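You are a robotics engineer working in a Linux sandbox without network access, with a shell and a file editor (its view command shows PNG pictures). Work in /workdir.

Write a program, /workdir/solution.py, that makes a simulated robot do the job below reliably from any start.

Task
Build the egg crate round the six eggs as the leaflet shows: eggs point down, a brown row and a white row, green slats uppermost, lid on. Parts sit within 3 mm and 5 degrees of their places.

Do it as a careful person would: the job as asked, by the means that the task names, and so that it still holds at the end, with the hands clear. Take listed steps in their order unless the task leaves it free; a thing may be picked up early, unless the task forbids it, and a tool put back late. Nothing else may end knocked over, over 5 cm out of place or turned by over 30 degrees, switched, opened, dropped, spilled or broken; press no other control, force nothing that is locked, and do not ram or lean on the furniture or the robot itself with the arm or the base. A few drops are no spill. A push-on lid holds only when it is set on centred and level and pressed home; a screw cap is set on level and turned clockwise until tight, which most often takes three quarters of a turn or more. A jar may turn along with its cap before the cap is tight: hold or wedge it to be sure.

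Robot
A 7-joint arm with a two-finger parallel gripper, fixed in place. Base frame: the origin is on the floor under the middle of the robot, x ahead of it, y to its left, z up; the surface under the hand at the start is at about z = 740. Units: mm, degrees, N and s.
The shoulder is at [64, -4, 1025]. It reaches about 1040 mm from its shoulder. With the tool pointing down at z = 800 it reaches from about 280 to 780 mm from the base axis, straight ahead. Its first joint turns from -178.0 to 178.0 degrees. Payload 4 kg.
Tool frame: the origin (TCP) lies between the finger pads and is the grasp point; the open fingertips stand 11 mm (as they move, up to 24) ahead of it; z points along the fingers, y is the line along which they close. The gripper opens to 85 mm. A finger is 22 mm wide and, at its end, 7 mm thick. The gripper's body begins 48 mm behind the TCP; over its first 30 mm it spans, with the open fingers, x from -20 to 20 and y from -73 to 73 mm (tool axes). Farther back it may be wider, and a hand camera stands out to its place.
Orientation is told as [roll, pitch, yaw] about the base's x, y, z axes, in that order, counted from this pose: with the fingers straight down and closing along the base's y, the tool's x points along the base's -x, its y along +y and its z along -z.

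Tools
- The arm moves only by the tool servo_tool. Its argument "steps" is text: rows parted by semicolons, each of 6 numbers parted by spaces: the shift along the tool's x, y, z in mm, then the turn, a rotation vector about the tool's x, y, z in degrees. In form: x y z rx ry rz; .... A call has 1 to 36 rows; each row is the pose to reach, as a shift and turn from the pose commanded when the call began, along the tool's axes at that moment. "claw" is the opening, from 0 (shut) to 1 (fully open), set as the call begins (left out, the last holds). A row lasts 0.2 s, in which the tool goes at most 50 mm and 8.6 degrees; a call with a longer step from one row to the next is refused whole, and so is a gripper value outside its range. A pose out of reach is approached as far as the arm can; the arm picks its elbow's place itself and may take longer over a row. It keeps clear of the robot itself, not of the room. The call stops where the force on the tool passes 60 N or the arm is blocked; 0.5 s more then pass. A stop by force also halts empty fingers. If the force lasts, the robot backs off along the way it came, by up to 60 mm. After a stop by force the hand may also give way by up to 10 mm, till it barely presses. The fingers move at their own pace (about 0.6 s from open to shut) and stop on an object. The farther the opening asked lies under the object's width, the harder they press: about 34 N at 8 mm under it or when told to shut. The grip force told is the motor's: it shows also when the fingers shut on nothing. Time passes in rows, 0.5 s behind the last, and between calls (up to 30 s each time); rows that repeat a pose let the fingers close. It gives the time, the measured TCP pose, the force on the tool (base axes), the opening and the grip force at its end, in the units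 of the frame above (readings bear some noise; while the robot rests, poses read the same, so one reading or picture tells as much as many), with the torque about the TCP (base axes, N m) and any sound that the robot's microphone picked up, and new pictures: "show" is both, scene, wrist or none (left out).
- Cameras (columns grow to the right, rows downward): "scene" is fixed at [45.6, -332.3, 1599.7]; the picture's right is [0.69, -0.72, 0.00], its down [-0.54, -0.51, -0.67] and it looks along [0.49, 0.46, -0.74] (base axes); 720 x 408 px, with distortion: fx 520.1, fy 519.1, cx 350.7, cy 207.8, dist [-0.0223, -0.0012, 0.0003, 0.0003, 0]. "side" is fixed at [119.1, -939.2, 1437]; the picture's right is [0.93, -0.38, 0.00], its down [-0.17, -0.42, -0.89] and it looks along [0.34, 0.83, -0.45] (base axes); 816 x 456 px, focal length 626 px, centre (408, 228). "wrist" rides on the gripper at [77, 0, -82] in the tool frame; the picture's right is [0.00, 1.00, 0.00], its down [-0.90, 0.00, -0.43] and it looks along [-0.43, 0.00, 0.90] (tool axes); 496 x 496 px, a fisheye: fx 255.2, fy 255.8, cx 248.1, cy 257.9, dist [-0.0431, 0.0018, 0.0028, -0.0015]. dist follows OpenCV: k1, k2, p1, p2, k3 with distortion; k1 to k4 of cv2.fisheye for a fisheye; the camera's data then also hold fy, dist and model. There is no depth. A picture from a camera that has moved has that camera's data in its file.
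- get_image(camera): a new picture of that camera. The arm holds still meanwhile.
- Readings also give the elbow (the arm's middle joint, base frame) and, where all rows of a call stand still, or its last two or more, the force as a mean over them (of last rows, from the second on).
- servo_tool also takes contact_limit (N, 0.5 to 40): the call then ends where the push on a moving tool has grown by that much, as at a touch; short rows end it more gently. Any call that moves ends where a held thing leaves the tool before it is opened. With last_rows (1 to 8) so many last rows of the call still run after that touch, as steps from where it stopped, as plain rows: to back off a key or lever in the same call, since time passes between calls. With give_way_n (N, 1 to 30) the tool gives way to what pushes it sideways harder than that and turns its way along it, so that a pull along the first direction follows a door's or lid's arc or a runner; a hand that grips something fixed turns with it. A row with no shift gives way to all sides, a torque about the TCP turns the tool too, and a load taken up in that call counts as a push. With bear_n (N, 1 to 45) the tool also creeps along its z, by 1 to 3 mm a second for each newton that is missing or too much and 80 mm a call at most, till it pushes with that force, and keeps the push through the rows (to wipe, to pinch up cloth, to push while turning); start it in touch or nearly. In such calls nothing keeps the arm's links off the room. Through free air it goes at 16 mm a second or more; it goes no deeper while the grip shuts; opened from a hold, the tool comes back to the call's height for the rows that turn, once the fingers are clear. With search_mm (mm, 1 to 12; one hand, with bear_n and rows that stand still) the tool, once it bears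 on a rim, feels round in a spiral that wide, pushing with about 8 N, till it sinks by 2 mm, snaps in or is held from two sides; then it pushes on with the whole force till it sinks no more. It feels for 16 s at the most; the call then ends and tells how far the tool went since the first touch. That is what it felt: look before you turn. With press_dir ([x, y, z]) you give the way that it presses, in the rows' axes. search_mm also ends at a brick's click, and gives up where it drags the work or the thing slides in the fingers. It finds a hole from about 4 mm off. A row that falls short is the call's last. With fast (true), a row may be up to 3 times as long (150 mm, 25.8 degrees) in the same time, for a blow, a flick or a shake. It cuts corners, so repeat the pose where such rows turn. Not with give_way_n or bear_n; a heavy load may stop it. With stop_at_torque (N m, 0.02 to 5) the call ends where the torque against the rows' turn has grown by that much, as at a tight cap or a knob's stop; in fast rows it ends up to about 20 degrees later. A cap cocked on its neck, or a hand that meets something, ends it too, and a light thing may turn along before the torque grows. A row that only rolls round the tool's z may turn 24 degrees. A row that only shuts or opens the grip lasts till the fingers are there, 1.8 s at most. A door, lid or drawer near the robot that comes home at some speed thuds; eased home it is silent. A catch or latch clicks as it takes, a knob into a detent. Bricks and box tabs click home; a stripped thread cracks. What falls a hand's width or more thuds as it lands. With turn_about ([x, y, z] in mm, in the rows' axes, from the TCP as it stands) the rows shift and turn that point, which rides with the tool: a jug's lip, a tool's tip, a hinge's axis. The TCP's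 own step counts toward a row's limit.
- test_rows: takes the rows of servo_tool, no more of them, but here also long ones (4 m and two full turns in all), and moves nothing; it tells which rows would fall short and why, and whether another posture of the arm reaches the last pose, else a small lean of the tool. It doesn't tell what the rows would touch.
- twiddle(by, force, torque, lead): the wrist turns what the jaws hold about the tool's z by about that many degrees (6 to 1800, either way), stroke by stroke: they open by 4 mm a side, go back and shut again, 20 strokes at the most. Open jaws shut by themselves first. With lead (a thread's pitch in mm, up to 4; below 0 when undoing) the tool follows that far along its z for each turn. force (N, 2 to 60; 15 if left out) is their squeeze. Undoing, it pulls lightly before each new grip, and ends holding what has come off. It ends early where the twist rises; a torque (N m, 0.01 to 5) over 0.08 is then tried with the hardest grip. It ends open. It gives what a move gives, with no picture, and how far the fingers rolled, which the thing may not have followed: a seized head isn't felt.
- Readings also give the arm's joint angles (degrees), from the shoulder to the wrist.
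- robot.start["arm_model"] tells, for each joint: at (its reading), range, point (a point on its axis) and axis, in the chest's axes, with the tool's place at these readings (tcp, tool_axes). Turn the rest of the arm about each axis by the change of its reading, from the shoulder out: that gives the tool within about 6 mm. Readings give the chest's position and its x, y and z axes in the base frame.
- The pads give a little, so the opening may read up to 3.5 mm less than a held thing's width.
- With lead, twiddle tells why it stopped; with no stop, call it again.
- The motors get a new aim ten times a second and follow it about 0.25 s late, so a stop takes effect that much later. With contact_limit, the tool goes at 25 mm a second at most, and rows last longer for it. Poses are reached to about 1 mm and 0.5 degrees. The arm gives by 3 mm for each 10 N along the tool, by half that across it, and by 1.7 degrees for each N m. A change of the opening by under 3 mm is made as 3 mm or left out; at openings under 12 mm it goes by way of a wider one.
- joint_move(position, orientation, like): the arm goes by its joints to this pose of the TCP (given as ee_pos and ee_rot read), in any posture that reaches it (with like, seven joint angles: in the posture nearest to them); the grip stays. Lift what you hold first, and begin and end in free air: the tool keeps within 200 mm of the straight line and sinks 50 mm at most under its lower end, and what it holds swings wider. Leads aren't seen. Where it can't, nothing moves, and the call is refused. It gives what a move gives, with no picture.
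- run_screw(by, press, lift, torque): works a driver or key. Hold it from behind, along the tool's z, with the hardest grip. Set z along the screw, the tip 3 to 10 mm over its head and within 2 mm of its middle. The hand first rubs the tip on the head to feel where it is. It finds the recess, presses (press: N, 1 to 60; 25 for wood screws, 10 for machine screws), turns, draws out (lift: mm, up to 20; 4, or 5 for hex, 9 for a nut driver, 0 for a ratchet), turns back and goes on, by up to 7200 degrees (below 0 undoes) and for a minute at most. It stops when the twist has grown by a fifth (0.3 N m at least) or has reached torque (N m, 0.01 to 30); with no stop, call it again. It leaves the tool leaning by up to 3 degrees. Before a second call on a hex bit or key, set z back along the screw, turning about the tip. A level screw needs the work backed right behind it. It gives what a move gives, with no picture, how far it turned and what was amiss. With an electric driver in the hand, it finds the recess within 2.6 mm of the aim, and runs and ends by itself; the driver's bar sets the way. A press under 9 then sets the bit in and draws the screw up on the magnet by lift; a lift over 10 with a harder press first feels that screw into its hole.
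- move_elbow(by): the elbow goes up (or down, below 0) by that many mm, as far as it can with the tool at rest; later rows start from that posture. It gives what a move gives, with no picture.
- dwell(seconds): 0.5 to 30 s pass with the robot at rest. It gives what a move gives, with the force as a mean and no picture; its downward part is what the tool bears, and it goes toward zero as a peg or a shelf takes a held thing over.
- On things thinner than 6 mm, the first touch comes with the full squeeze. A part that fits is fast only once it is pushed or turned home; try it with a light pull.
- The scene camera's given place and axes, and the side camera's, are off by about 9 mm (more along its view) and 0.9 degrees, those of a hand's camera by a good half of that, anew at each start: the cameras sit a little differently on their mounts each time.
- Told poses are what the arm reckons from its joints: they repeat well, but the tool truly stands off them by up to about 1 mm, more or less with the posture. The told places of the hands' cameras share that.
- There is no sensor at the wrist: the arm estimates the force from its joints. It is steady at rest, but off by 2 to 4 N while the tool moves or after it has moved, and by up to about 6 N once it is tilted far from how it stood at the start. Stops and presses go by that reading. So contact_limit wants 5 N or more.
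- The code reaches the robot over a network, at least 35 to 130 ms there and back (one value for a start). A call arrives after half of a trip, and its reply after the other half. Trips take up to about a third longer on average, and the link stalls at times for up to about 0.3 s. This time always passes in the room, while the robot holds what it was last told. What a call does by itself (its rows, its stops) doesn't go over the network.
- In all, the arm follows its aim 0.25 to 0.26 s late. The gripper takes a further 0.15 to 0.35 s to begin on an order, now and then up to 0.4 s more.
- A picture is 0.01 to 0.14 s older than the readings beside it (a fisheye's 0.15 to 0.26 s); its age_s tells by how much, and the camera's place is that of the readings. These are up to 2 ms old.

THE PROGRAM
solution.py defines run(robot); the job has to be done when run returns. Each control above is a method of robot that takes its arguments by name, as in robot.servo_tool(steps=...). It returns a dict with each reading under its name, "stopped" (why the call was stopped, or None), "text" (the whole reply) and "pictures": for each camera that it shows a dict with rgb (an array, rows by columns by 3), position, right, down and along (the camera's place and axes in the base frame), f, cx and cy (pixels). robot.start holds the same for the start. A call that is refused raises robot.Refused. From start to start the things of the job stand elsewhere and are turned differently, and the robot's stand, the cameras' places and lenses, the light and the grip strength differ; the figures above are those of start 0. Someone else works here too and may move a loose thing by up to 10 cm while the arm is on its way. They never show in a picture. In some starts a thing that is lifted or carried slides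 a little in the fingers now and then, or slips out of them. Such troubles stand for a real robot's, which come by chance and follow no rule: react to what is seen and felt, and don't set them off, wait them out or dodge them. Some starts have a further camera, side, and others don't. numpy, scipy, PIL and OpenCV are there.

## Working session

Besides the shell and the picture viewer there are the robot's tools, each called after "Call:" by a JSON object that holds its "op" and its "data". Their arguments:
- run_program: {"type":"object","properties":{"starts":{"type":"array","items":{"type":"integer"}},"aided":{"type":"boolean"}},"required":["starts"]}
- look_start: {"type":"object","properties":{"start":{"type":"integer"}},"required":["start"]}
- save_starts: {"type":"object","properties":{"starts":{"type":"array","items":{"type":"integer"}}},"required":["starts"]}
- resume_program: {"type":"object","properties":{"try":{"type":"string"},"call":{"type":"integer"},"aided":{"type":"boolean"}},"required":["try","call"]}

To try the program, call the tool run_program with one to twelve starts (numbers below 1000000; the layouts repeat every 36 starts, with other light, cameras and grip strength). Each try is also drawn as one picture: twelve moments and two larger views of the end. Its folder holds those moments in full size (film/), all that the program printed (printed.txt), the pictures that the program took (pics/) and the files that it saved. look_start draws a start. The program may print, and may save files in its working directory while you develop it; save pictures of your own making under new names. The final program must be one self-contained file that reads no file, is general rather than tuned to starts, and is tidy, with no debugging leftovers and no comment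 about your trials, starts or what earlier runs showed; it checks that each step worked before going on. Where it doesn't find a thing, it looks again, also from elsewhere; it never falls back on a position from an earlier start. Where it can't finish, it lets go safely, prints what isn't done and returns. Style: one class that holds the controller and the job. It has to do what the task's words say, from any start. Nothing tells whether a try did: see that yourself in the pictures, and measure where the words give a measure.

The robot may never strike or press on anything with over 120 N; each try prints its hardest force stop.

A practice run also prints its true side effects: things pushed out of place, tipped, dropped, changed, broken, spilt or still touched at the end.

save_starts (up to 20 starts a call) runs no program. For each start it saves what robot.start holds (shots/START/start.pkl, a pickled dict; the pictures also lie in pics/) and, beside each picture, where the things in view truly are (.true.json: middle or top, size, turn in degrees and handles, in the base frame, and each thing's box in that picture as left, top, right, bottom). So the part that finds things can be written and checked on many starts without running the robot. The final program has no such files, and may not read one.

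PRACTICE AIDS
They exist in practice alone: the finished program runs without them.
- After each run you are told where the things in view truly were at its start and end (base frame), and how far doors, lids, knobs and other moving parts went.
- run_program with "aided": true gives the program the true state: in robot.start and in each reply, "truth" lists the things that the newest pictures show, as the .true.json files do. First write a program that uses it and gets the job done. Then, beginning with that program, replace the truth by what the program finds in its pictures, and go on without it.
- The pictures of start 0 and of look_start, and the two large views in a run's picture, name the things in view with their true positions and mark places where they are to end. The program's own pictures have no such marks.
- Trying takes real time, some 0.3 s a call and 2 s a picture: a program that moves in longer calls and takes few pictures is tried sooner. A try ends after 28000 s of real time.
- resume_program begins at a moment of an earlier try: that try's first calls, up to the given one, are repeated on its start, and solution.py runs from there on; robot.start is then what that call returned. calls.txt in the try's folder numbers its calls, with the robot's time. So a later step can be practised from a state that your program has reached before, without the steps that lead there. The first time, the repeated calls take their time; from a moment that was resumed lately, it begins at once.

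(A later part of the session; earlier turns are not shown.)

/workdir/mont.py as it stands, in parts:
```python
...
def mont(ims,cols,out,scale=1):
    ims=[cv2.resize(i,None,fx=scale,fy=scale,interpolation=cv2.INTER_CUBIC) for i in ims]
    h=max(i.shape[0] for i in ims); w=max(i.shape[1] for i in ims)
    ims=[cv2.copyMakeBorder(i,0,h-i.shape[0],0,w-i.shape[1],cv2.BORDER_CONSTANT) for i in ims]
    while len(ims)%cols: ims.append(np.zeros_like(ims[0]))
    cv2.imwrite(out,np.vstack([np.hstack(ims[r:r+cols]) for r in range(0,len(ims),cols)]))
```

```bash
cd /workdir; d=$(ls -d runs/* | tail -1); echo $d; cat $d/printed.txt | cut -c1-170; python3 -c "
import pickle,numpy as np
D=pickle.load(open('$d/D.pkl','rb'))
for t,p,e,r,j,f in D[:92:1]: print(t,np.round(p,2),e,r,j)
"
```

```text
runs/006_start0
go [420. 237. 860.] [-90.   0.   0.] t 3.4 err [-0.1  0.4  0.1] [0.1 0.1 0. ] F [-1.2, -1.0, 0.7] T [0.01, -0.19, 0.05] w 0.0 27.9 None [ 42  30  13 106  -9  46  66]
go [425. 242. 865.] [-90.   0.   0.] t 105.2 err [-1.5 -1.6 -1.6] [0.1 0.1 0.1] F [-0.4, -0.9, -0.4] T [0.08, 0.03, 0.12] w 0.0 27.2 None [ 42  30  13 104  -9  47  65]
[423.4, 240.3, 863.5] [-0.1, 0.1, -89.9] [-0.3, -0.9, -0.2] [42.1, 29.8, 12.8, 104.4, -8.9, 46.8, 65.2]
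[423.3, 240.3, 863.4] [-0.1, 0.1, -89.9] [-0.4, -0.7, -0.4] [42.1, 29.8, 12.8, 104.4, -8.9, 46.8, 65.2]
[423.3, 240.3, 863.4] [-0.1, 0.1, -89.9] [-0.6, -0.9, -0.4] [42.1, 29.8, 12.8, 104.4, -8.9, 46.8, 65.2]
[423.3, 240.3, 863.4] [-0.1, 0.1, -89.9] [-0.5, -0.9, -0.2] [42.1, 29.8, 12.8, 104.4, -8.9, 46.8, 65.2]
go [420. 237. 775.] [-90.   0.   0.] t 112.8 err [-1.  -1.7 -1.9] [0.1 0.1 0. ] F [-0.2, -0.3, 0.5] T [-0.2, 0.01, 0.21] w 0.0 27.0 None [ 40  39  11 110 -13  32  69]
go [420. 237. 755.] [-90.   0.   0.] t 114.7 err [-1.1 -0.9  8.6] [0.1 0.1 0.1] F [-0.9, 0.3, 0.7] T [-0.17, -0.15, 0.06] w 0.0 26.8 stopped in row 7: the force on the to
time_s: 114.7
ee_pos: [418.9, 236.1, 763.6]
ee_rot: [-0.1, 0.1, -89.9]
ft_force: [-0.9, 0.3, 0.7]
torque: [-0.17, -0.15, 0.06]
grip_width: 0.0
grasp_force: 26.8
joint angles: [40.0, 40.4, 10.1, 109.9, -13.1, 30.8, 69.1]
elbow: [273.0, 172.2, 1344.0]
joints allow a turn about the tool's z of: [290.0, -180.0]
chest position: [0.1, -0.1, 1024.8]
chest axes: [[1.0, 0.0, 0.0], [0.0, 1.0, 0.0], [0.0, 0.0, 1.0]]
stopped in row 7: the force on the tool changed by as much as was asked; the commanded pose now lies on the row's line, as far along as the tool got
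time_s: 114.7
ee_pos: [418.9, 236.1, 763.6]
ee_rot: [-0.1, 0.1, -89.9]
ft_force: [-0.9, 0.3, 0.7]
torque: [-0.17, -0.15, 0.06]
grip_width: 0.0
grasp_force: 26.8
joint angles: [40.0, 40.4, 10.1, 109.9, -13.1, 30.8, 69.1]
elbow: [273.0, 172.2, 1344.0]
joints allow a turn about the tool's z of: [290.0, -180.0]
chest position: [0.1, -0.1, 1024.8]
chest axes: [[1.0, 0.0, 0.0], [0.0, 1.0, 0.0], [0.0, 0.0, 1.0]]
stopped in row 7: the force on the tool changed by as much as was asked; the commanded pose now lies on the row's line, as far along as the tool got
[418.9, 236.1, 763.6] [-0.7, 0.3, 0.6]
[418.9, 236.1, 763.6] [-0.8, 0.2, 0.5]
[418.9, 236.1, 763.6] [-0.9, 0.4, 0.6]
[418.2, 235.5, 774.0] [-0.1, -0.4, 0.3]
go [420. 237. 767.] [-90.   0.   0.] t 119.6 err [-0.2  0.1  0. ] [0.1 0.1 0.1] F [-0.1, -1.2, -0.1] T [0.17, 0.03, 0.07] w 0.0 27.2 None [ 40  40  10 110 -13  31  69]
go [420.  237.  766.3] [-90.   0.   0.] t 120.8 err [-0.4  0.2 -0.3] [0.1 0.1 0.1] F [-0.7, -0.5, 0.0] T [0.07, -0.06, 0.22] w 0.0 27.4 None [ 40  40  10 110 -13  31  69]
go [420.  237.  765.6] [-90.   0.   0.] t 121.9 err [-0.4  0.  -0.6] [0.1 0.1 0.1] F [-0.4, -0.4, 0.0] T [0.03, -0.02, 0.25] w 0.0 27.5 None [ 40  40  10 110 -13  31  69]
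go [420.  237.  764.9] [-90.   0.   0.] t 123.1 err [-0.3  0.   0.1] [0.1 0.1 0.1] F [-0.5, -0.7, -0.1] T [0.12, -0.02, 0.23] w 0.0 27.3 None [ 40  40  10 110 -13  31  69
go [420.  237.  764.2] [-90.   0.   0.] t 124.2 err [-0.3  0.  -0.3] [0.1 0.1 0.1] F [0.1, -0.7, -0.4] T [0.19, 0.1, 0.19] w 0.0 26.9 None [ 40  40  10 110 -13  31  69]
go [420.  237.  763.5] [-90.   0.   0.] t 125.4 err [0.1 0.2 0.2] [0.1 0.  0.1] F [0.0, 0.6, 1.8] T [0.01, -0.09, 0.25] w 0.0 27.1 None [ 40  40  10 110 -13  31  69]
go [420.  237.  762.8] [-90.   0.   0.] t 126.5 err [0.1 0.2 0.9] [0.1 0.1 0.1] F [-0.2, 0.5, 2.7] T [0.01, -0.07, 0.25] w 0.0 27.1 None [ 40  41  10 110 -13  31  69]
go [420.  237.  762.1] [-90.   0.   0.] t 127.7 err [0.1 0.2 1.6] [0.1 0.1 0.1] F [-0.9, 0.0, 4.9] T [0.0, -0.09, 0.27] w 0.0 27.3 None [ 40  41  10 110 -13  31  69]
go [420.  237.  761.4] [-90.   0.   0.] t 128.8 err [0.1 0.2 2.3] [0.1 0.1 0.1] F [-1.1, -0.2, 7.2] T [-0.01, -0.03, 0.24] w 0.0 27.1 None [ 40  41  10 110 -13  31  69]
go [420.  237.  760.7] [-90.   0.   0.] t 130.0 err [0.1 0.2 3. ] [0.1 0.1 0.1] F [-1.2, -0.2, 7.0] T [-0.02, -0.06, 0.26] w 0.0 27.3 None [ 40  41  10 110 -13  31  69]
go [420. 237. 800.] [-90.   0.   0.] t 131.1 err [ 0.3  0.5 -0.6] [0.1 0.1 0.1] F [-1.4, 0.7, -0.4] T [-0.16, -0.09, 0.1] w 0.0 27.5 None [ 41  36  11 108 -11  36  67]
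go [420. 237. 800.] [-90.   0.   0.] t 133.7 err [-0.2  0.   0.3] [-0.1 -0.1  0. ] F [-1.3, 0.1, 0.5] T [-0.2, -0.15, 0.16] w 85.2 0.1 None [ 41  36  11 109 -11  36  67]
go [420. 237. 800.] [-90.   0.   0.] t 135.9 err [-0.2  0.   0.3] [-0.1 -0.1  0. ] F [-1.1, -0.1, 0.3] T [-0.18, -0.11, 0.16] w 60.4 0.0 None [ 41  36  11 109 -11  36  67
go [420. 237. 800.] [-90.   0.   0.] t 138.1 err [-0.2  0.   0.3] [-0.1 -0.1  0. ] F [-1.2, -0.1, 0.4] T [-0.18, -0.13, 0.15] w 43.2 0.0 None [ 41  36  11 109 -11  36  67
go [420. 237. 800.] [-90.   0.   0.] t 140.3 err [-0.2  0.   0.3] [-0.1 -0.1  0. ] F [-1.2, 0.0, 0.1] T [-0.19, -0.13, 0.16] w 30.4 0.0 None [ 41  36  11 109 -11  36  67]
go [420. 237. 800.] [-90.   0.   0.] t 142.5 err [-0.2  0.   0.3] [-0.1 -0.1  0. ] F [-1.1, 0.1, 0.2] T [-0.21, -0.12, 0.17] w 16.4 0.1 None [ 41  36  11 109 -11  36  67]
go [420. 237. 800.] [-90.   0.   0.] t 144.7 err [-0.1  0.   0.3] [-0.1 -0.1  0. ] F [-1.2, 0.0, 0.4] T [-0.22, -0.13, 0.15] w 12.4 0.2 None [ 41  36  11 109 -11  36  67]
go [420. 237. 800.] [-90.   0.   0.] t 146.5 err [-0.2  0.   0.3] [-0.1 -0.1  0. ] F [-1.3, -0.2, 0.2] T [-0.16, -0.13, 0.16] w 8.8 0.1 None [ 41  36  11 109 -11  36  67]
go [420. 237. 800.] [-90.   0.   0.] t 148.3 err [-0.2  0.   0.3] [-0.1 -0.1  0. ] F [-1.3, -0.3, 0.1] T [-0.13, -0.15, 0.16] w 6.0 0.0 None [ 41  36  11 109 -11  36  67]
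go [420. 237. 800.] [-90.   0.   0.] t 150.1 err [-0.2  0.   0.3] [-0.1 -0.1  0. ] F [-1.0, 0.0, 0.1] T [-0.2, -0.13, 0.17] w 4.0 0.0 None [ 41  36  11 109 -11  36  67]
go [420. 237. 800.] [-90.   0.   0.] t 152.3 err [-0.2  0.   0.3] [-0.1 -0.1  0. ] F [-1.3, 0.0, 0.1] T [-0.18, -0.16, 0.14] w 10.0 0.0 None [ 41  36  11 109 -11  36  67]
go [420. 237. 800.] [-90.   0.   0.] t 154.5 err [-0.2  0.   0.3] [-0.1 -0.1  0. ] F [-1.1, -0.2, 0.2] T [-0.18, -0.14, 0.14] w 0.0 27.3 None [ 41  36  11 109 -11  36  67
0 [420. 237. 860.] [419.9, 237.4, 860.0] [-0.1, 0.1, -89.9] [42.3, 29.7, 13.1, 105.5, -9.2, 45.8, 65.6]
0 [420.15 237.   860.  ] [419.9, 237.5, 860.1] [-0.1, 0.1, -89.9] [42.3, 29.7, 13.1, 105.5, -9.2, 45.8, 65.6]
0 [420.3 237.  860. ] [419.9, 237.5, 860.1] [-0.1, 0.1, -89.9] [42.3, 29.7, 13.1, 105.5, -9.2, 45.8, 65.6]
0 [420.45 237.   860.  ] [419.9, 237.5, 860.1] [-0.1, 0.1, -89.9] [42.3, 29.7, 13.1, 105.5, -9.2, 45.8, 65.6]
0 [420.6 237.  860. ] [419.9, 237.5, 860.1] [-0.1, 0.1, -89.9] [42.3, 29.7, 13.1, 105.5, -9.2, 45.8, 65.6]
0 [420.75 237.   860.  ] [419.9, 237.5, 860.1] [-0.1, 0.1, -89.9] [42.3, 29.7, 13.1, 105.5, -9.2, 45.8, 65.6]
0 [420.9 237.  860. ] [419.9, 237.5, 860.1] [-0.1, 0.1, -89.9] [42.3, 29.7, 13.1, 105.5, -9.2, 45.8, 65.6]
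0 [421.05 237.   860.  ] [420.7, 236.8, 860.2] [-0.1, 0.1, -89.9] [42.2, 29.7, 13.0, 105.4, -9.2, 45.9, 65.7]
0 [421.2 237.  860. ] [420.6, 236.8, 860.2] [-0.1, 0.1, -89.9] [42.2, 29.7, 13.1, 105.4, -9.2, 45.9, 65.7]
0 [421.35 237.   860.  ] [420.6, 236.8, 860.2] [-0.1, 0.1, -89.9] [42.2, 29.7, 13.0, 105.4, -9.2, 45.9, 65.7]
0 [421.5 237.  860. ] [420.6, 236.8, 860.2] [-0.1, 0.1, -89.9] [42.2, 29.7, 13.1, 105.4, -9.2, 45.9, 65.7]
0 [421.65 237.   860.  ] [421.3, 237.3, 860.0] [-0.1, 0.1, -89.9] [42.2, 29.8, 13.0, 105.2, -9.2, 46.0, 65.6]
0 [421.8 237.  860. ] [421.2, 237.2, 860.0] [-0.1, 0.1, -89.9] [42.2, 29.8, 13.0, 105.3, -9.2, 46.0, 65.6]
0 [421.95 237.   860.  ] [421.2, 237.2, 860.0] [-0.1, 0.1, -89.9] [42.2, 29.8, 13.0, 105.3, -9.2, 46.0, 65.6]
0 [422.1 237.  860. ] [421.2, 237.2, 860.0] [-0.1, 0.1, -89.9] [42.2, 29.8, 13.0, 105.3, -9.2, 46.0, 65.6]
0 [422.25 237.   860.  ] [421.2, 237.2, 860.0] [-0.1, 0.1, -89.9] [42.2, 29.8, 13.0, 105.3, -9.2, 46.0, 65.6]
0 [422.4 237.  860. ] [421.2, 237.2, 860.0] [-0.1, 0.1, -89.9] [42.2, 29.8, 13.0, 105.3, -9.2, 46.0, 65.6]
0 [422.55 237.   860.  ] [421.2, 237.2, 860.0] [-0.1, 0.1, -89.9] [42.2, 29.8, 13.0, 105.3, -9.2, 46.0, 65.6]
0 [422.7 237.  860. ] [421.2, 237.2, 860.0] [-0.1, 0.1, -89.9] [42.2, 29.8, 13.0, 105.3, -9.2, 46.0, 65.6]
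0 [422.85 237.   860.  ] [421.2, 237.2, 860.0] [-0.1, 0.1, -89.9] [42.2, 29.8, 13.0, 105.3, -9.2, 46.0, 65.6]
0 [423. 237. 860.] [421.2, 237.2, 860.0] [-0.1, 0.1, -89.9] [42.2, 29.8, 13.0, 105.3, -9.2, 46.0, 65.6]
0 [423.15 237.   860.  ] [422.0, 236.5, 860.2] [-0.1, 0.1, -89.9] [42.0, 29.8, 13.0, 105.2, -9.2, 46.0, 65.8]
0 [423.3 237.  860. ] [421.9, 236.5, 860.1] [-0.1, 0.1, -89.9] [42.0, 29.9, 13.0, 105.2, -9.2, 46.0, 65.8]
0 [423.45 237.   860.  ] [421.9, 236.5, 860.1] [-0.1, 0.1, -89.9] [42.0, 29.9, 13.0, 105.2, -9.2, 46.0, 65.8]
0 [423.6 237.  860. ] [422.6, 237.4, 860.3] [-0.1, 0.1, -89.9] [42.1, 30.0, 13.0, 105.0, -9.2, 46.1, 65.7]
0 [423.75 237.   860.  ] [422.5, 237.3, 860.2] [-0.1, 0.1, -89.9] [42.1, 30.0, 13.0, 105.0, -9.2, 46.1, 65.7]
0 [423.9 237.  860. ] [422.5, 237.3, 860.3] [-0.1, 0.1, -89.9] [42.1, 29.9, 13.0, 105.0, -9.2, 46.1, 65.7]
0 [424.05 237.   860.  ] [422.5, 237.3, 860.3] [-0.1, 0.1, -89.9] [42.1, 29.9, 13.0, 105.0, -9.2, 46.1, 65.7]
0 [424.2 237.  860. ] [422.5, 237.3, 860.2] [-0.1, 0.1, -89.9] [42.1, 30.0, 13.0, 105.0, -9.2, 46.1, 65.7]
0 [424.35 237.   860.  ] [422.5, 237.3, 860.3] [-0.1, 0.1, -89.9] [42.1, 29.9, 13.0, 105.0, -9.2, 46.1, 65.7]
0 [424.5 237.  860. ] [422.5, 237.3, 860.2] [-0.1, 0.1, -89.9] [42.1, 30.0, 13.0, 105.0, -9.2, 46.1, 65.7]
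0 [424.2 237.  860. ] [422.5, 237.3, 860.2] [-0.1, 0.1, -89.9] [42.1, 30.0, 13.0, 105.0, -9.2, 46.1, 65.7]
0 [423.9 237.  860. ] [422.5, 237.3, 860.2] [-0.1, 0.1, -89.9] [42.1, 30.0, 13.0, 105.0, -9.2, 46.1, 65.7]
0 [423.6 237.  860. ] [422.5, 237.3, 860.3] [-0.1, 0.1, -89.9] [42.1, 30.0, 13.0, 105.0, -9.2, 46.1, 65.7]
0 [423.3 237.  860. ] [421.8, 236.5, 860.3] [-0.1, 0.1, -89.9] [42.0, 29.8, 13.0, 105.2, -9.2, 46.0, 65.8]
0 [423. 237. 860.] [421.3, 237.4, 860.2] [-0.1, 0.1, -89.9] [42.2, 29.8, 13.0, 105.2, -9.1, 46.0, 65.6]
0 [422.7 237.  860. ] [421.3, 237.4, 860.3] [-0.1, 0.1, -89.9] [42.2, 29.8, 13.0, 105.2, -9.1, 46.0, 65.6]
0 [422.4 237.  860. ] [421.3, 237.4, 860.3] [-0.1, 0.1, -89.9] [42.2, 29.8, 13.0, 105.2, -9.1, 46.0, 65.6]
0 [422.1 237.  860. ] [420.9, 237.0, 860.3] [-0.1, 0.1, -89.9] [42.2, 29.7, 13.0, 105.4, -9.1, 45.9, 65.6]
0 [421.8 237.  860. ] [420.8, 237.0, 860.0] [-0.1, 0.1, -89.9] [42.2, 29.8, 13.0, 105.4, -9.1, 45.9, 65.6]
0 [421.5 237.  860. ] [419.6, 237.8, 860.0] [-0.1, 0.1, -89.9] [42.3, 29.8, 13.0, 105.4, -9.1, 45.9, 65.5]
0 [421.2 237.  860. ] [419.1, 237.0, 860.0] [-0.1, 0.1, -89.9] [42.3, 29.6, 13.0, 105.6, -9.1, 45.7, 65.5]
0 [420.9 237.  860. ] [419.2, 237.1, 860.0] [-0.1, 0.1, -89.9] [42.3, 29.7, 13.0, 105.6, -9.1, 45.8, 65.5]
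0 [420.6 237.  860. ] [419.2, 237.0, 860.0] [-0.1, 0.1, -89.9] [42.3, 29.7, 13.0, 105.6, -9.1, 45.8, 65.5]
0 [420.3 237.  860. ] [419.2, 237.1, 860.0] [-0.1, 0.1, -89.9] [42.3, 29.7, 13.0, 105.6, -9.1, 45.8, 65.5]
1 [420. 237. 860.] [418.2, 237.0, 859.9] [-0.1, 0.1, -90.0] [42.3, 29.6, 13.0, 105.8, -9.1, 45.7, 65.4]
1 [420.   237.15 860.  ] [418.5, 237.1, 859.9] [-0.1, 0.1, -89.9] [42.3, 29.6, 12.9, 105.8, -9.1, 45.7, 65.5]
1 [420.  237.3 860. ] [418.5, 237.0, 859.9] [-0.1, 0.1, -89.9] [42.3, 29.6, 12.9, 105.8, -9.1, 45.7, 65.5]
1 [420.   237.45 860.  ] [418.5, 237.1, 859.9] [-0.1, 0.1, -89.9] [42.3, 29.6, 12.9, 105.8, -9.1, 45.7, 65.5]
1 [420.  237.6 860. ] [418.5, 237.0, 859.9] [-0.1, 0.1, -89.9] [42.3, 29.6, 12.9, 105.8, -9.1, 45.7, 65.5]
1 [420.   237.75 860.  ] [418.5, 237.1, 859.9] [-0.1, 0.1, -89.9] [42.3, 29.6, 12.9, 105.8, -9.1, 45.7, 65.5]
1 [420.  237.9 860. ] [417.7, 237.5, 859.9] [-0.1, 0.1, -89.9] [42.4, 29.6, 12.9, 105.8, -9.1, 45.6, 65.3]
1 [420.   238.05 860.  ] [417.8, 237.5, 860.0] [-0.1, 0.1, -89.9] [42.4, 29.6, 12.9, 105.8, -9.1, 45.6, 65.3]
1 [420.  238.2 860. ] [418.6, 238.4, 859.8] [-0.1, 0.1, -89.9] [42.4, 29.7, 12.9, 105.6, -9.1, 45.8, 65.3]
1 [420.   238.35 860.  ] [418.6, 238.4, 859.7] [-0.1, 0.1, -89.9] [42.4, 29.7, 12.9, 105.6, -9.1, 45.7, 65.3]
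1 [420.  238.5 860. ] [418.6, 238.4, 859.8] [-0.1, 0.1, -89.9] [42.4, 29.7, 12.9, 105.6, -9.1, 45.7, 65.3]
1 [420.   238.65 860.  ] [418.6, 238.4, 859.8] [-0.1, 0.1, -89.9] [42.4, 29.7, 12.9, 105.6, -9.1, 45.7, 65.3]
1 [420.  238.8 860. ] [418.6, 238.4, 859.8] [-0.1, 0.1, -89.9] [42.4, 29.7, 12.9, 105.6, -9.1, 45.7, 65.3]
1 [420.   238.95 860.  ] [418.6, 238.4, 859.8] [-0.1, 0.1, -89.9] [42.4, 29.7, 12.9, 105.6, -9.1, 45.7, 65.3]
1 [420.  239.1 860. ] [418.6, 238.4, 859.8] [-0.1, 0.1, -89.9] [42.4, 29.7, 12.9, 105.6, -9.1, 45.7, 65.3]
1 [420.   239.25 860.  ] [418.6, 238.4, 859.8] [-0.1, 0.1, -89.9] [42.4, 29.7, 12.9, 105.6, -9.1, 45.7, 65.3]
1 [420.  239.4 860. ] [418.6, 238.4, 859.8] [-0.1, 0.1, -89.9] [42.4, 29.7, 12.9, 105.6, -9.1, 45.7, 65.3]
1 [420.   239.55 860.  ] [418.6, 238.4, 859.8] [-0.1, 0.1, -89.9] [42.4, 29.7, 12.9, 105.6, -9.1, 45.7, 65.3]
1 [420.  239.7 860. ] [418.6, 238.4, 859.8] [-0.1, 0.1, -89.9] [42.4, 29.7, 12.9, 105.6, -9.1, 45.7, 65.3]
1 [420.   239.85 860.  ] [418.6, 238.4, 859.8] [-0.1, 0.1, -89.9] [42.4, 29.7, 12.9, 105.6, -9.1, 45.7, 65.3]
1 [420. 240. 860.] [417.6, 238.9, 859.9] [-0.1, 0.1, -89.9] [42.6, 29.7, 12.9, 105.6, -9.1, 45.7, 65.1]
1 [420.   240.15 860.  ] [417.7, 238.9, 860.0] [-0.1, 0.1, -89.9] [42.6, 29.7, 12.9, 105.6, -9.1, 45.7, 65.1]
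1 [420.  240.3 860. ] [418.1, 239.2, 859.9] [-0.1, 0.1, -89.9] [42.6, 29.7, 12.9, 105.5, -9.1, 45.8, 65.1]
1 [420.   240.45 860.  ] [418.1, 239.3, 860.2] [-0.1, 0.1, -89.9] [42.5, 29.7, 12.9, 105.5, -9.1, 45.8, 65.1]
1 [420.  240.6 860. ] [418.1, 239.3, 860.2] [-0.1, 0.1, -89.9] [42.5, 29.7, 12.9, 105.5, -9.1, 45.8, 65.1]
1 [420.   240.75 860.  ] [418.1, 239.3, 860.2] [-0.1, 0.1, -89.9] [42.5, 29.7, 12.9, 105.5, -9.1, 45.8, 65.1]
1 [420.  240.9 860. ] [418.1, 239.3, 860.2] [-0.1, 0.1, -89.9] [42.5, 29.7, 12.9, 105.5, -9.1, 45.8, 65.1]
1 [420.   241.05 860.  ] [418.1, 239.3, 860.2] [-0.1, 0.1, -89.9] [42.5, 29.7, 12.9, 105.5, -9.1, 45.8, 65.1]
1 [420.  241.2 860. ] [418.1, 239.3, 860.2] [-0.1, 0.1, -89.9] [42.5, 29.7, 12.9, 105.5, -9.1, 45.8, 65.1]
1 [420.   241.35 860.  ] [418.1, 239.3, 860.2] [-0.1, 0.1, -89.9] [42.5, 29.7, 12.9, 105.5, -9.1, 45.8, 65.1]
1 [420.  241.5 860. ] [419.1, 240.0, 860.1] [-0.1, 0.1, -89.9] [42.6, 29.8, 12.9, 105.3, -9.1, 45.9, 65.1]
1 [420.  241.2 860. ] [419.0, 239.9, 860.0] [-0.1, 0.1, -89.9] [42.6, 29.8, 12.9, 105.3, -9.1, 45.9, 65.1]
1 [420.  240.9 860. ] [417.9, 239.4, 860.1] [-0.1, 0.1, -89.9] [42.5, 29.7, 12.9, 105.5, -9.1, 45.8, 65.1]
1 [420.  240.6 860. ] [418.0, 239.4, 860.1] [-0.1, 0.1, -89.9] [42.5, 29.7, 12.9, 105.5, -9.1, 45.8, 65.1]
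1 [420.  240.3 860. ] [418.0, 239.4, 860.1] [-0.1, 0.1, -89.9] [42.5, 29.7, 12.9, 105.5, -9.1, 45.8, 65.1]
1 [420. 240. 860.] [418.9, 238.7, 860.0] [-0.1, 0.1, -89.9] [42.4, 29.7, 12.9, 105.5, -9.1, 45.8, 65.2]
1 [420.  239.7 860. ] [418.8, 238.7, 859.9] [-0.1, 0.1, -89.9] [42.4, 29.7, 12.9, 105.5, -9.1, 45.8, 65.2]
1 [420.  239.4 860. ] [418.1, 237.7, 860.1] [-0.1, 0.1, -89.9] [42.4, 29.6, 12.9, 105.7, -9.0, 45.7, 65.3]
1 [420.  239.1 860. ] [418.1, 237.7, 860.1] [-0.1, 0.1, -89.9] [42.4, 29.6, 12.9, 105.7, -9.0, 45.7, 65.3]
1 [420.  238.8 860. ] [418.1, 237.7, 860.0] [-0.1, 0.1, -89.9] [42.4, 29.6, 12.9, 105.7, -9.0, 45.7, 65.3]
1 [420.  238.5 860. ] [418.8, 237.1, 860.2] [-0.1, 0.1, -89.9] [42.2, 29.6, 12.9, 105.7, -9.0, 45.7, 65.4]
1 [420.  238.2 860. ] [418.8, 237.1, 860.1] [-0.1, 0.1, -89.9] [42.3, 29.6, 12.9, 105.7, -9.0, 45.7, 65.4]
1 [420.  237.9 860. ] [418.0, 236.7, 860.0] [-0.1, 0.1, -89.9] [42.2, 29.5, 12.9, 105.9, -9.0, 45.6, 65.4]
1 [420.  237.6 860. ] [418.0, 236.7, 860.1] [-0.1, 0.1, -89.9] [42.2, 29.5, 12.9, 105.9, -9.0, 45.6, 65.4]
1 [420.  237.3 860. ] [418.6, 235.6, 860.2] [-0.1, 0.1, -90.0] [42.1, 29.5, 12.9, 105.8, -9.0, 45.7, 65.5]
2 [420. 237. 860.] [418.6, 235.7, 860.1] [-0.1, 0.1, -89.9] [42.1, 29.5, 12.9, 105.8, -9.0, 45.7, 65.5]
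2 [420.   237.   860.15] [418.6, 235.7, 860.2] [-0.1, 0.1, -89.9] [42.1, 29.5, 12.9, 105.8, -9.0, 45.7, 65.5]
```

```bash
cd /workdir; ls; cat base.py; cat cam.py; cat mont.py; ls runs runs/* | head -60
```

```text
base.py
cal0.npy
cal0b.npy
cal1.py
cal2.py
cam.py
mont.py
pics
r1.py
r2.py
r3.py
r4.py
runs
shots
solution.py
start0
tab.py
v
import numpy as np, pickle, cv2
from scipy.spatial.transform import Rotation as Rot
R0=np.diag([-1.,1,-1])
def rot(rpy): return Rot.from_euler('xyz',rpy,degrees=True).as_matrix()@R0
def ori(yaw,lean=0,side=0):
    "yaw about z; lean about tool y (+: camera side goes up, fingers point to the camera's side); side about tool x"
    return Rot.from_euler('z',yaw,degrees=True).as_matrix()@R0@Rot.from_euler('y',lean,degrees=True).as_matrix()@Rot.from_euler('x',side,degrees=True).as_matrix()
class B:
    def __init__(s,robot):
        s.r=robot; s.last=robot.start; s.log=[]
        s.sync()
        j7=s.last['joint angles'][6]
        az=np.degrees(np.arctan2(s.p[1],s.p[0]-60))
        s.o[0]+=360*np.round((j7-(180-az+s.o[0]))/360)
    def sync(s):
        s.p=np.array(s.last['ee_pos']); s.R=rot(s.last['ee_rot'])
        o=Rot.from_matrix(R0.T@s.R).as_euler('ZYX',degrees=True)*[-1,1,1]
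        if hasattr(s,'o'): o[0]+=360*np.round((s.o[0]-o[0])/360)
        s.o=o
    def go(s,p,o=None,step=40,hold=1,quiet=False,**kw):
        p=np.array(p,float); o=s.o if o is None else np.array(o,float)
        n=int(max(1,np.ceil(np.linalg.norm(p-s.p)/step),np.ceil(np.linalg.norm(o-s.o)/8)))
        way=[(s.p+(p-s.p)*(i+1)/n,s.o+(o-s.o)*(i+1)/n) for i in range(n)]+[(p,o)]*hold
        while way:
            part,way=way[:20],way[20:]
            rows=[np.r_[s.R.T@(q-s.p),Rot.from_matrix(s.R.T@ori(*a)).as_rotvec(degrees=True)] for q,a in part]
            s.last=l=s.r.servo_tool(steps='; '.join(' '.join(f'{v:.3f}' for v in r) for r in rows),**kw)
            s.p,s.o=part[-1]; s.R=ori(*s.o)
            e=np.array(l['ee_pos'])-s.p; er=Rot.from_matrix(rot(l['ee_rot'])@s.R.T).as_rotvec(degrees=True)
            if not quiet: print('go',np.round(s.p,1),np.round(s.o,1),'t',l['time_s'],'err',np.round(e,1),np.round(er,1),'F',l['ft_force'],'T',l['torque'],'w',l['grip_width'],l['grasp_force'],l['stopped'],np.round(l['joint angles']).astype(int))
            if l['stopped'] or np.linalg.norm(e)>4:
                print(l['text']); s.sync(); break
        return l
    def snap(s,name,cam='wrist'):
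        l=s.r.get_image(camera=cam)
        pic=l['pictures'][cam]
        s.log.append(dict(name=name,pic=pic,ee_pos=s.last['ee_pos'],ee_rot=s.last['ee_rot'],grip=s.last['grip_width'],joints=s.last['joint angles'],truth=l.get('truth')))
        return pic
    def look(s,target,dist,o,name,**kw):
        R=ori(*o); a=R@np.array([-0.43,0,0.903])
        cam=np.array(target)-a*dist
        p=cam-R@np.array([77,0,-82.])
        s.go(p,o,hold=2,**kw); s.snap(name)
    def save(s):
        pickle.dump(s.log,open('log.pkl','wb'))
import numpy as np, cv2, pickle
from scipy.spatial.transform import Rotation as Rot
from scipy.optimize import least_squares
from scipy.ndimage import map_coordinates
from mont import mont
R0=np.diag([-1.,1,-1])
def rot(rpy): return Rot.from_euler('xyz',rpy,degrees=True).as_matrix()@R0
class Cam:
    def __init__(s,pic,m=None,d=None):
        s.pic=pic; s.rgb=pic['rgb']
        A=np.array([pic['right'],pic['down'],pic['along']],float).T
        u,_,v=np.linalg.svd(A); s.A0=u@v; s.c0=np.array(pic['position'],float)
        s.k=np.array(pic.get('dist',[0]*5)); s.f=np.array([pic['f'],pic.get('fy',pic['f'])]); s.pp=np.array([pic['cx'],pic['cy']])
        s.fish=pic.get('model')=='fisheye'
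        s.set(m,d)
    def set(s,m=None,d=None):
        m=np.zeros(6) if m is None else m
        s.c=s.c0+s.A0@m[:3]; s.A=s.A0@Rot.from_rotvec(m[3:6],degrees=True).as_matrix()
        if d is not None:
            s.c=s.c+d[:3]; s.A=Rot.from_rotvec(d[3:6],degrees=True).as_matrix()@s.A
        return s
    def proj(s,P):
        q=(np.asarray(P,float)-s.c)@s.A
        if s.fish:
            r=np.hypot(q[...,0],q[...,1])+1e-9; t=np.arctan2(r,q[...,2]); t2=t*t; k=s.k
            td=t*(1+t2*(k[0]+t2*(k[1]+t2*(k[2]+t2*k[3]))))
            return q[...,:2]*(td/r)[...,None]*s.f+s.pp
        x=q[...,:2]/q[...,2:]; r2=(x*x).sum(-1,keepdims=True)
        return x*(1+s.k[0]*r2+s.k[1]*r2*r2)*s.f+s.pp
    def ray(s,uv):
        x=(np.asarray(uv,float)-s.pp)/s.f; td=np.linalg.norm(x,axis=-1)+1e-9; t=td.copy(); k=s.k
        if s.fish:
            for _ in range(8):
                t2=t*t; t=td/(1+t2*(k[0]+t2*(k[1]+t2*(k[2]+t2*k[3]))))
            q=np.concatenate([x*(np.sin(t)/td)[...,None],np.cos(t)[...,None]],-1)
        else:
            for _ in range(8): t=td/(1+k[0]*t*t+k[1]*t**4)
            q=np.concatenate([x*(t/td)[...,None],np.ones_like(t)[...,None]],-1); q/=np.linalg.norm(q,axis=-1,keepdims=True)
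        return q@s.A.T
    def onz(s,uv,z):
        r=s.ray(uv); return s.c+r*((z-s.c[2])/r[...,2])[...,None]
    def rect(s,o,ex,ey,xr,yr,res,interp=cv2.INTER_CUBIC):
        xs=np.arange(xr[0],xr[1],res); ys=np.arange(yr[0],yr[1],res)
        P=np.array(o,float)+xs[None,:,None]*np.array(ex,float)+ys[:,None,None]*np.array(ey,float)
        uv=s.proj(P).astype(np.float32)
        return cv2.remap(s.rgb,uv[...,0],uv[...,1],interp)
def rz(a): return Rot.from_euler('z',a,degrees=True).as_matrix()
def grid(im,xr,yr,res,step=10,lab=2):
    im=np.ascontiguousarray(im[...,::-1]); ov=im.copy()
    for x in np.arange(np.ceil(xr[0]/step)*step,xr[1],step):
        u=int(round((x-xr[0])/res)); cv2.line(ov,(u,0),(u,im.shape[0]),(255,255,0),1)
        if round(x/step)%lab==0: cv2.putText(im,f'{x:g}',(u+2,12),0,0.4,(255,255,255),1); cv2.putText(ov,f'{x:g}',(u+2,12),0,0.4,(255,255,255),1)
    for y in np.arange(np.ceil(yr[0]/step)*step,yr[1],step):
        u=int(round((y-yr[0])/res)); cv2.line(ov,(0,u),(im.shape[1],u),(255,255,0),1)
        if round(y/step)%lab==0: cv2.putText(im,f'{y:g}',(2,u-2),0,0.4,(255,255,255),1); cv2.putText(ov,f'{y:g}',(2,u-2),0,0.4,(255,255,255),1)
    return cv2.addWeighted(im,0.7,ov,0.3,0)
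import sys,pickle,cv2,numpy as np
def mont(ims,cols,out,scale=1):
    ims=[cv2.resize(i,None,fx=scale,fy=scale,interpolation=cv2.INTER_CUBIC) for i in ims]
    h=max(i.shape[0] for i in ims); w=max(i.shape[1] for i in ims)
    ims=[cv2.copyMakeBorder(i,0,h-i.shape[0],0,w-i.shape[1],cv2.BORDER_CONSTANT) for i in ims]
    while len(ims)%cols: ims.append(np.zeros_like(ims[0]))
    cv2.imwrite(out,np.vstack([np.hstack(ims[r:r+cols]) for r in range(0,len(ims),cols)]))
runs:
003_start0
004_start0
005_start0
006_start0

runs/003_start0:
calls.txt
film
film.png
log.pkl
pics
printed.txt
solution.py

runs/004_start0:
calls.txt
film
film.png
pics
printed.txt
solution.py

runs/005_start0:
calls.txt
film
film.png
log.pkl
pics
printed.txt
solution.py

runs/006_start0:
D.pkl
calls.txt
film
film.png
log.pkl
pics
printed.txt
solution.py
```

View /workdir/start0/pics/000_scene.png

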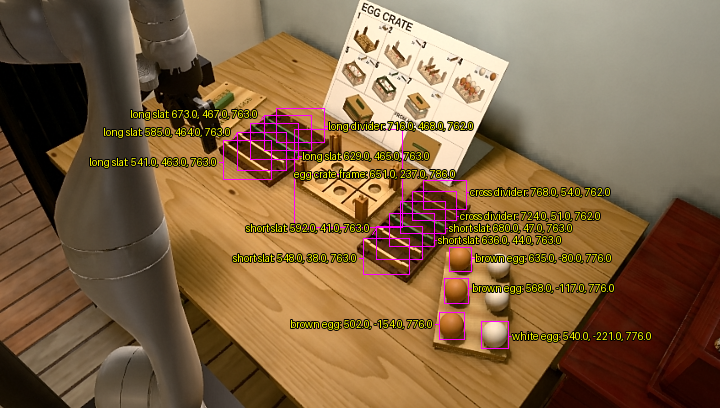

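View /workdir/start0/pics/000_wrist.png

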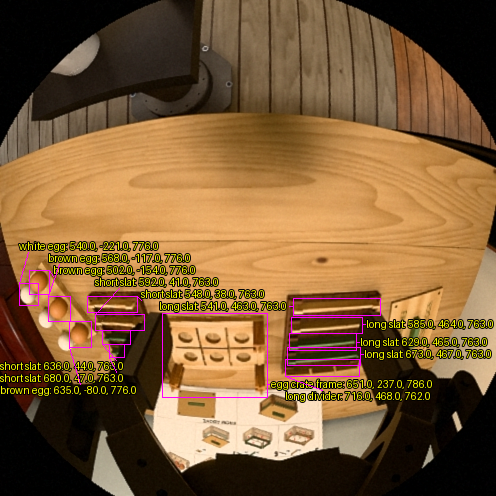

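View /workdir/start0/pics/000_side.png

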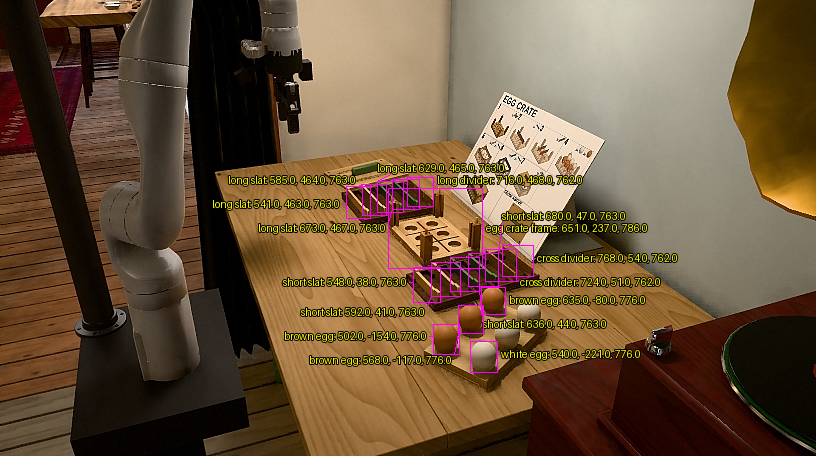

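```bash
cd /workdir; cat cal2.py; cat tab.py; python3 -c "
import pickle,numpy as np
from mont import mont
L=pickle.load(open('runs/005_start0/log.pkl','rb'))
for i,l in enumerate(L): print(i,l['name'],np.round(l['ee_pos']),np.round(l['ee_rot']))
mont([L[i]['pic']['rgb'][...,::-1] for i in [0,3,8,12,24,28,33,35,38,42,46,48]],4,'v/m.png',0.8)
"; ls v
```

```text
from cam import *
np.set_printoptions(suppress=True,linewidth=150)
L=pickle.load(open('runs/005_start0/log.pkl','rb'))
C=[Cam(l['pic']) for l in L]
src=open('cal1.py').read(); exec(src[src.index('def edge'):src.index('ang=np')])
ang=np.linspace(0,2*np.pi,32,endpoint=False)
def model(g):
    x,y,yaw,z,r,px,py,gw=g
    P=[np.c_[i*px+r*np.cos(ang),j*py/2+r*np.sin(ang),0*ang] for i in(-1,0,1) for j in(-1,1)]
    T=[np.c_[-np.sin(ang),np.cos(ang),0*ang]]*6
    t=np.linspace(-22,22,9)
    for i in(-1,0,1):
        for j in(-1,1):
            P.append(np.c_[i*px+t,0*t+j*gw/2,0*t]); T.append(np.tile([-j,0,0],(9,1)))
            for s in(-1,1):
                if abs(i+s)<=1:
                    P.append(np.c_[0*t+i*px+s*(px-gw)/2,j*py/2+t,0*t]); T.append(np.tile([0,-s,0],(9,1)))
    return np.concatenate(P)@rz(yaw).T+[x,y,z],np.concatenate(T)@rz(yaw).T
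idx=list(range(2,24))
x=np.r_[np.load('cal0.npy')[:6],570,217,-88,757,15,56,56,4.6,np.zeros(6*len(idx))]
for it,w in enumerate((3,3,2,2,2,2)):
    P,T=model(x[6:14])
    obs=[edge(C[i].set(x[:6],x[14+6*k:20+6*k]),P,T,w,sign=-1) for k,i in enumerate(idx)]
    wt=None
    for sub in range(3):
        def raw(x):
            P,_=model(x[6:14]); r=[]
            for k,i in enumerate(idx):
                q,n,ok=obs[k]; r.append((((C[i].set(x[:6],x[14+6*k:20+6*k]).proj(P)-q)*n).sum(1))[ok])
            return np.concatenate(r)
        r=raw(x); wt=1/np.sqrt(1+(r/(0.25*w))**2)
        def res(x): return np.r_[raw(x)*wt,x[:3]/5,x[3:6]/.5,(x[14:].reshape(-1,6)/np.array([.3,.3,.3,.05,.05,.05])*(10 if it<3 else 1)).ravel()]
        o=least_squares(res,x,max_nfev=3); x=o.x
    print(np.round(x[:14],2),np.median(np.abs(raw(x))),len(o.fun))
print(np.round(x[14:].reshape(-1,6),2))
np.save('cal0b.npy',x)
import json,glob,pickle,sys
for i in range(int(sys.argv[1]),int(sys.argv[2])):
    th={}
    for f in glob.glob(f'shots/{i}/pics/*.true.json'):
        for t in json.load(open(f))['things']:
            th[(t['name'],tuple(t['centre']))]=t
    d=pickle.load(open(f'shots/{i}/start.pkl','rb'))
    print('==',i,d['ee_pos'],d['ee_rot'],list(d['pictures']),d['chest position'],d['joint angles'], d['pictures']['wrist']['f'],d['pictures']['wrist']['rgb'].shape)
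    by={}
    for k,t in th.items(): by.setdefault(t['name'],[]).append((t['centre'],t['yaw'],t['size']))
    for n,l in by.items(): print('   ',n,[ (list(map(int,a)),int(b)) for a,b,c in l], l[0][2])
0 f [620. 237. 930.] [0. 0. 0.]
1 f [650. 237. 880.] [0. 0. 0.]
2 f [650. 237. 880.] [ -0.   0. -45.]
3 f [650. 237. 880.] [ -0.   0. -90.]
4 f [650. 237. 879.] [  -0.    0. -135.]
5 f [650. 238. 880.] [  -0.    0. -180.]
6 f [650. 237. 880.] [  0.  -0. 135.]
7 f [650. 237. 879.] [-0. -0. 90.]
8 f [650. 238. 862.] [ 0.  0. 90.]
9 f [650. 297. 861.] [ 0.  0. 90.]
10 f [649. 278. 874.] [ 0. 20. 90.]
11 f [650. 238. 862.] [  0.   0. 180.]
12 f [590. 237. 862.] [  0.   0. 180.]
13 f [610. 237. 875.] [ -0.  20. 180.]
14 f [650. 237. 862.] [  0.  -0. -90.]
15 f [650. 178. 862.] [  0.   0. -90.]
16 f [650. 198. 875.] [ -0.  20. -90.]
17 f [650. 237. 862.] [ 0. -0. -0.]
18 f [710. 238. 862.] [ 0. -0. -0.]
19 f [690. 237. 875.] [ 0. -0. -0.]
20 f [650. 237. 900.] [  0. -20.   0.]
21 f [600. 238. 870.] [  0. -30.   0.]
22 f [640. 171. 870.] [  0. -30.   0.]
23 f [640. 300. 870.] [  0. -30.   0.]
24 L [560. 466. 880.] [ -0. -20.   0.]
25 L [540. 465. 829.] [  0. -35.   0.]
26 L [700. 465. 830.] [  0. -25.  -0.]
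27 L [729. 466. 830.] [ -0. -35.   0.]
28 L [600. 440. 880.] [ 0. -0.  0.]
29 L [600. 440. 880.] [  0.  10. -90.]
30 L [541. 463. 820.] [  0.   0. -88.]
31 L [629. 465. 830.] [ -0.  25. -88.]
32 L [690. 446. 850.] [  0.  35. -88.]
33 D [560. 560. 880.] [ -0.  30. -90.]
34 D [560. 640. 850.] [  0.  45. -90.]
35 D [560. 640. 880.] [  -0.   30. -135.]
36 D [515. 580. 880.] [  11.   15. -168.]
37 L [499. 400. 900.] [  0.   0. 180.]
38 S [599.  45. 899.] [  0.   0. 180.]
39 S [599.  44. 829.] [  0.   0. 180.]
40 S [659.  44. 859.] [  0.  -0. -90.]
41 S [723.  20. 820.] [  0.   0. -86.]
42 S [767.  54. 809.] [  0.   0. -86.]
43 S [659.  45. 859.] [ 0.  0. -0.]
44 S [720.  45. 820.] [  0. -25.   0.]
45 S [539.  45. 830.] [  0. -35.  -0.]
46 E [ 589. -150.  899.] [ -0.   0. -90.]
47 E [ 589. -149.  859.] [ -0.   0. -90.]
48 E [ 590. -150.  859.] [  -0.    0. -180.]
49 E [ 567. -117.  850.] [  -0.  -20. -180.]
a.png
b.png
c.png
m.png
```

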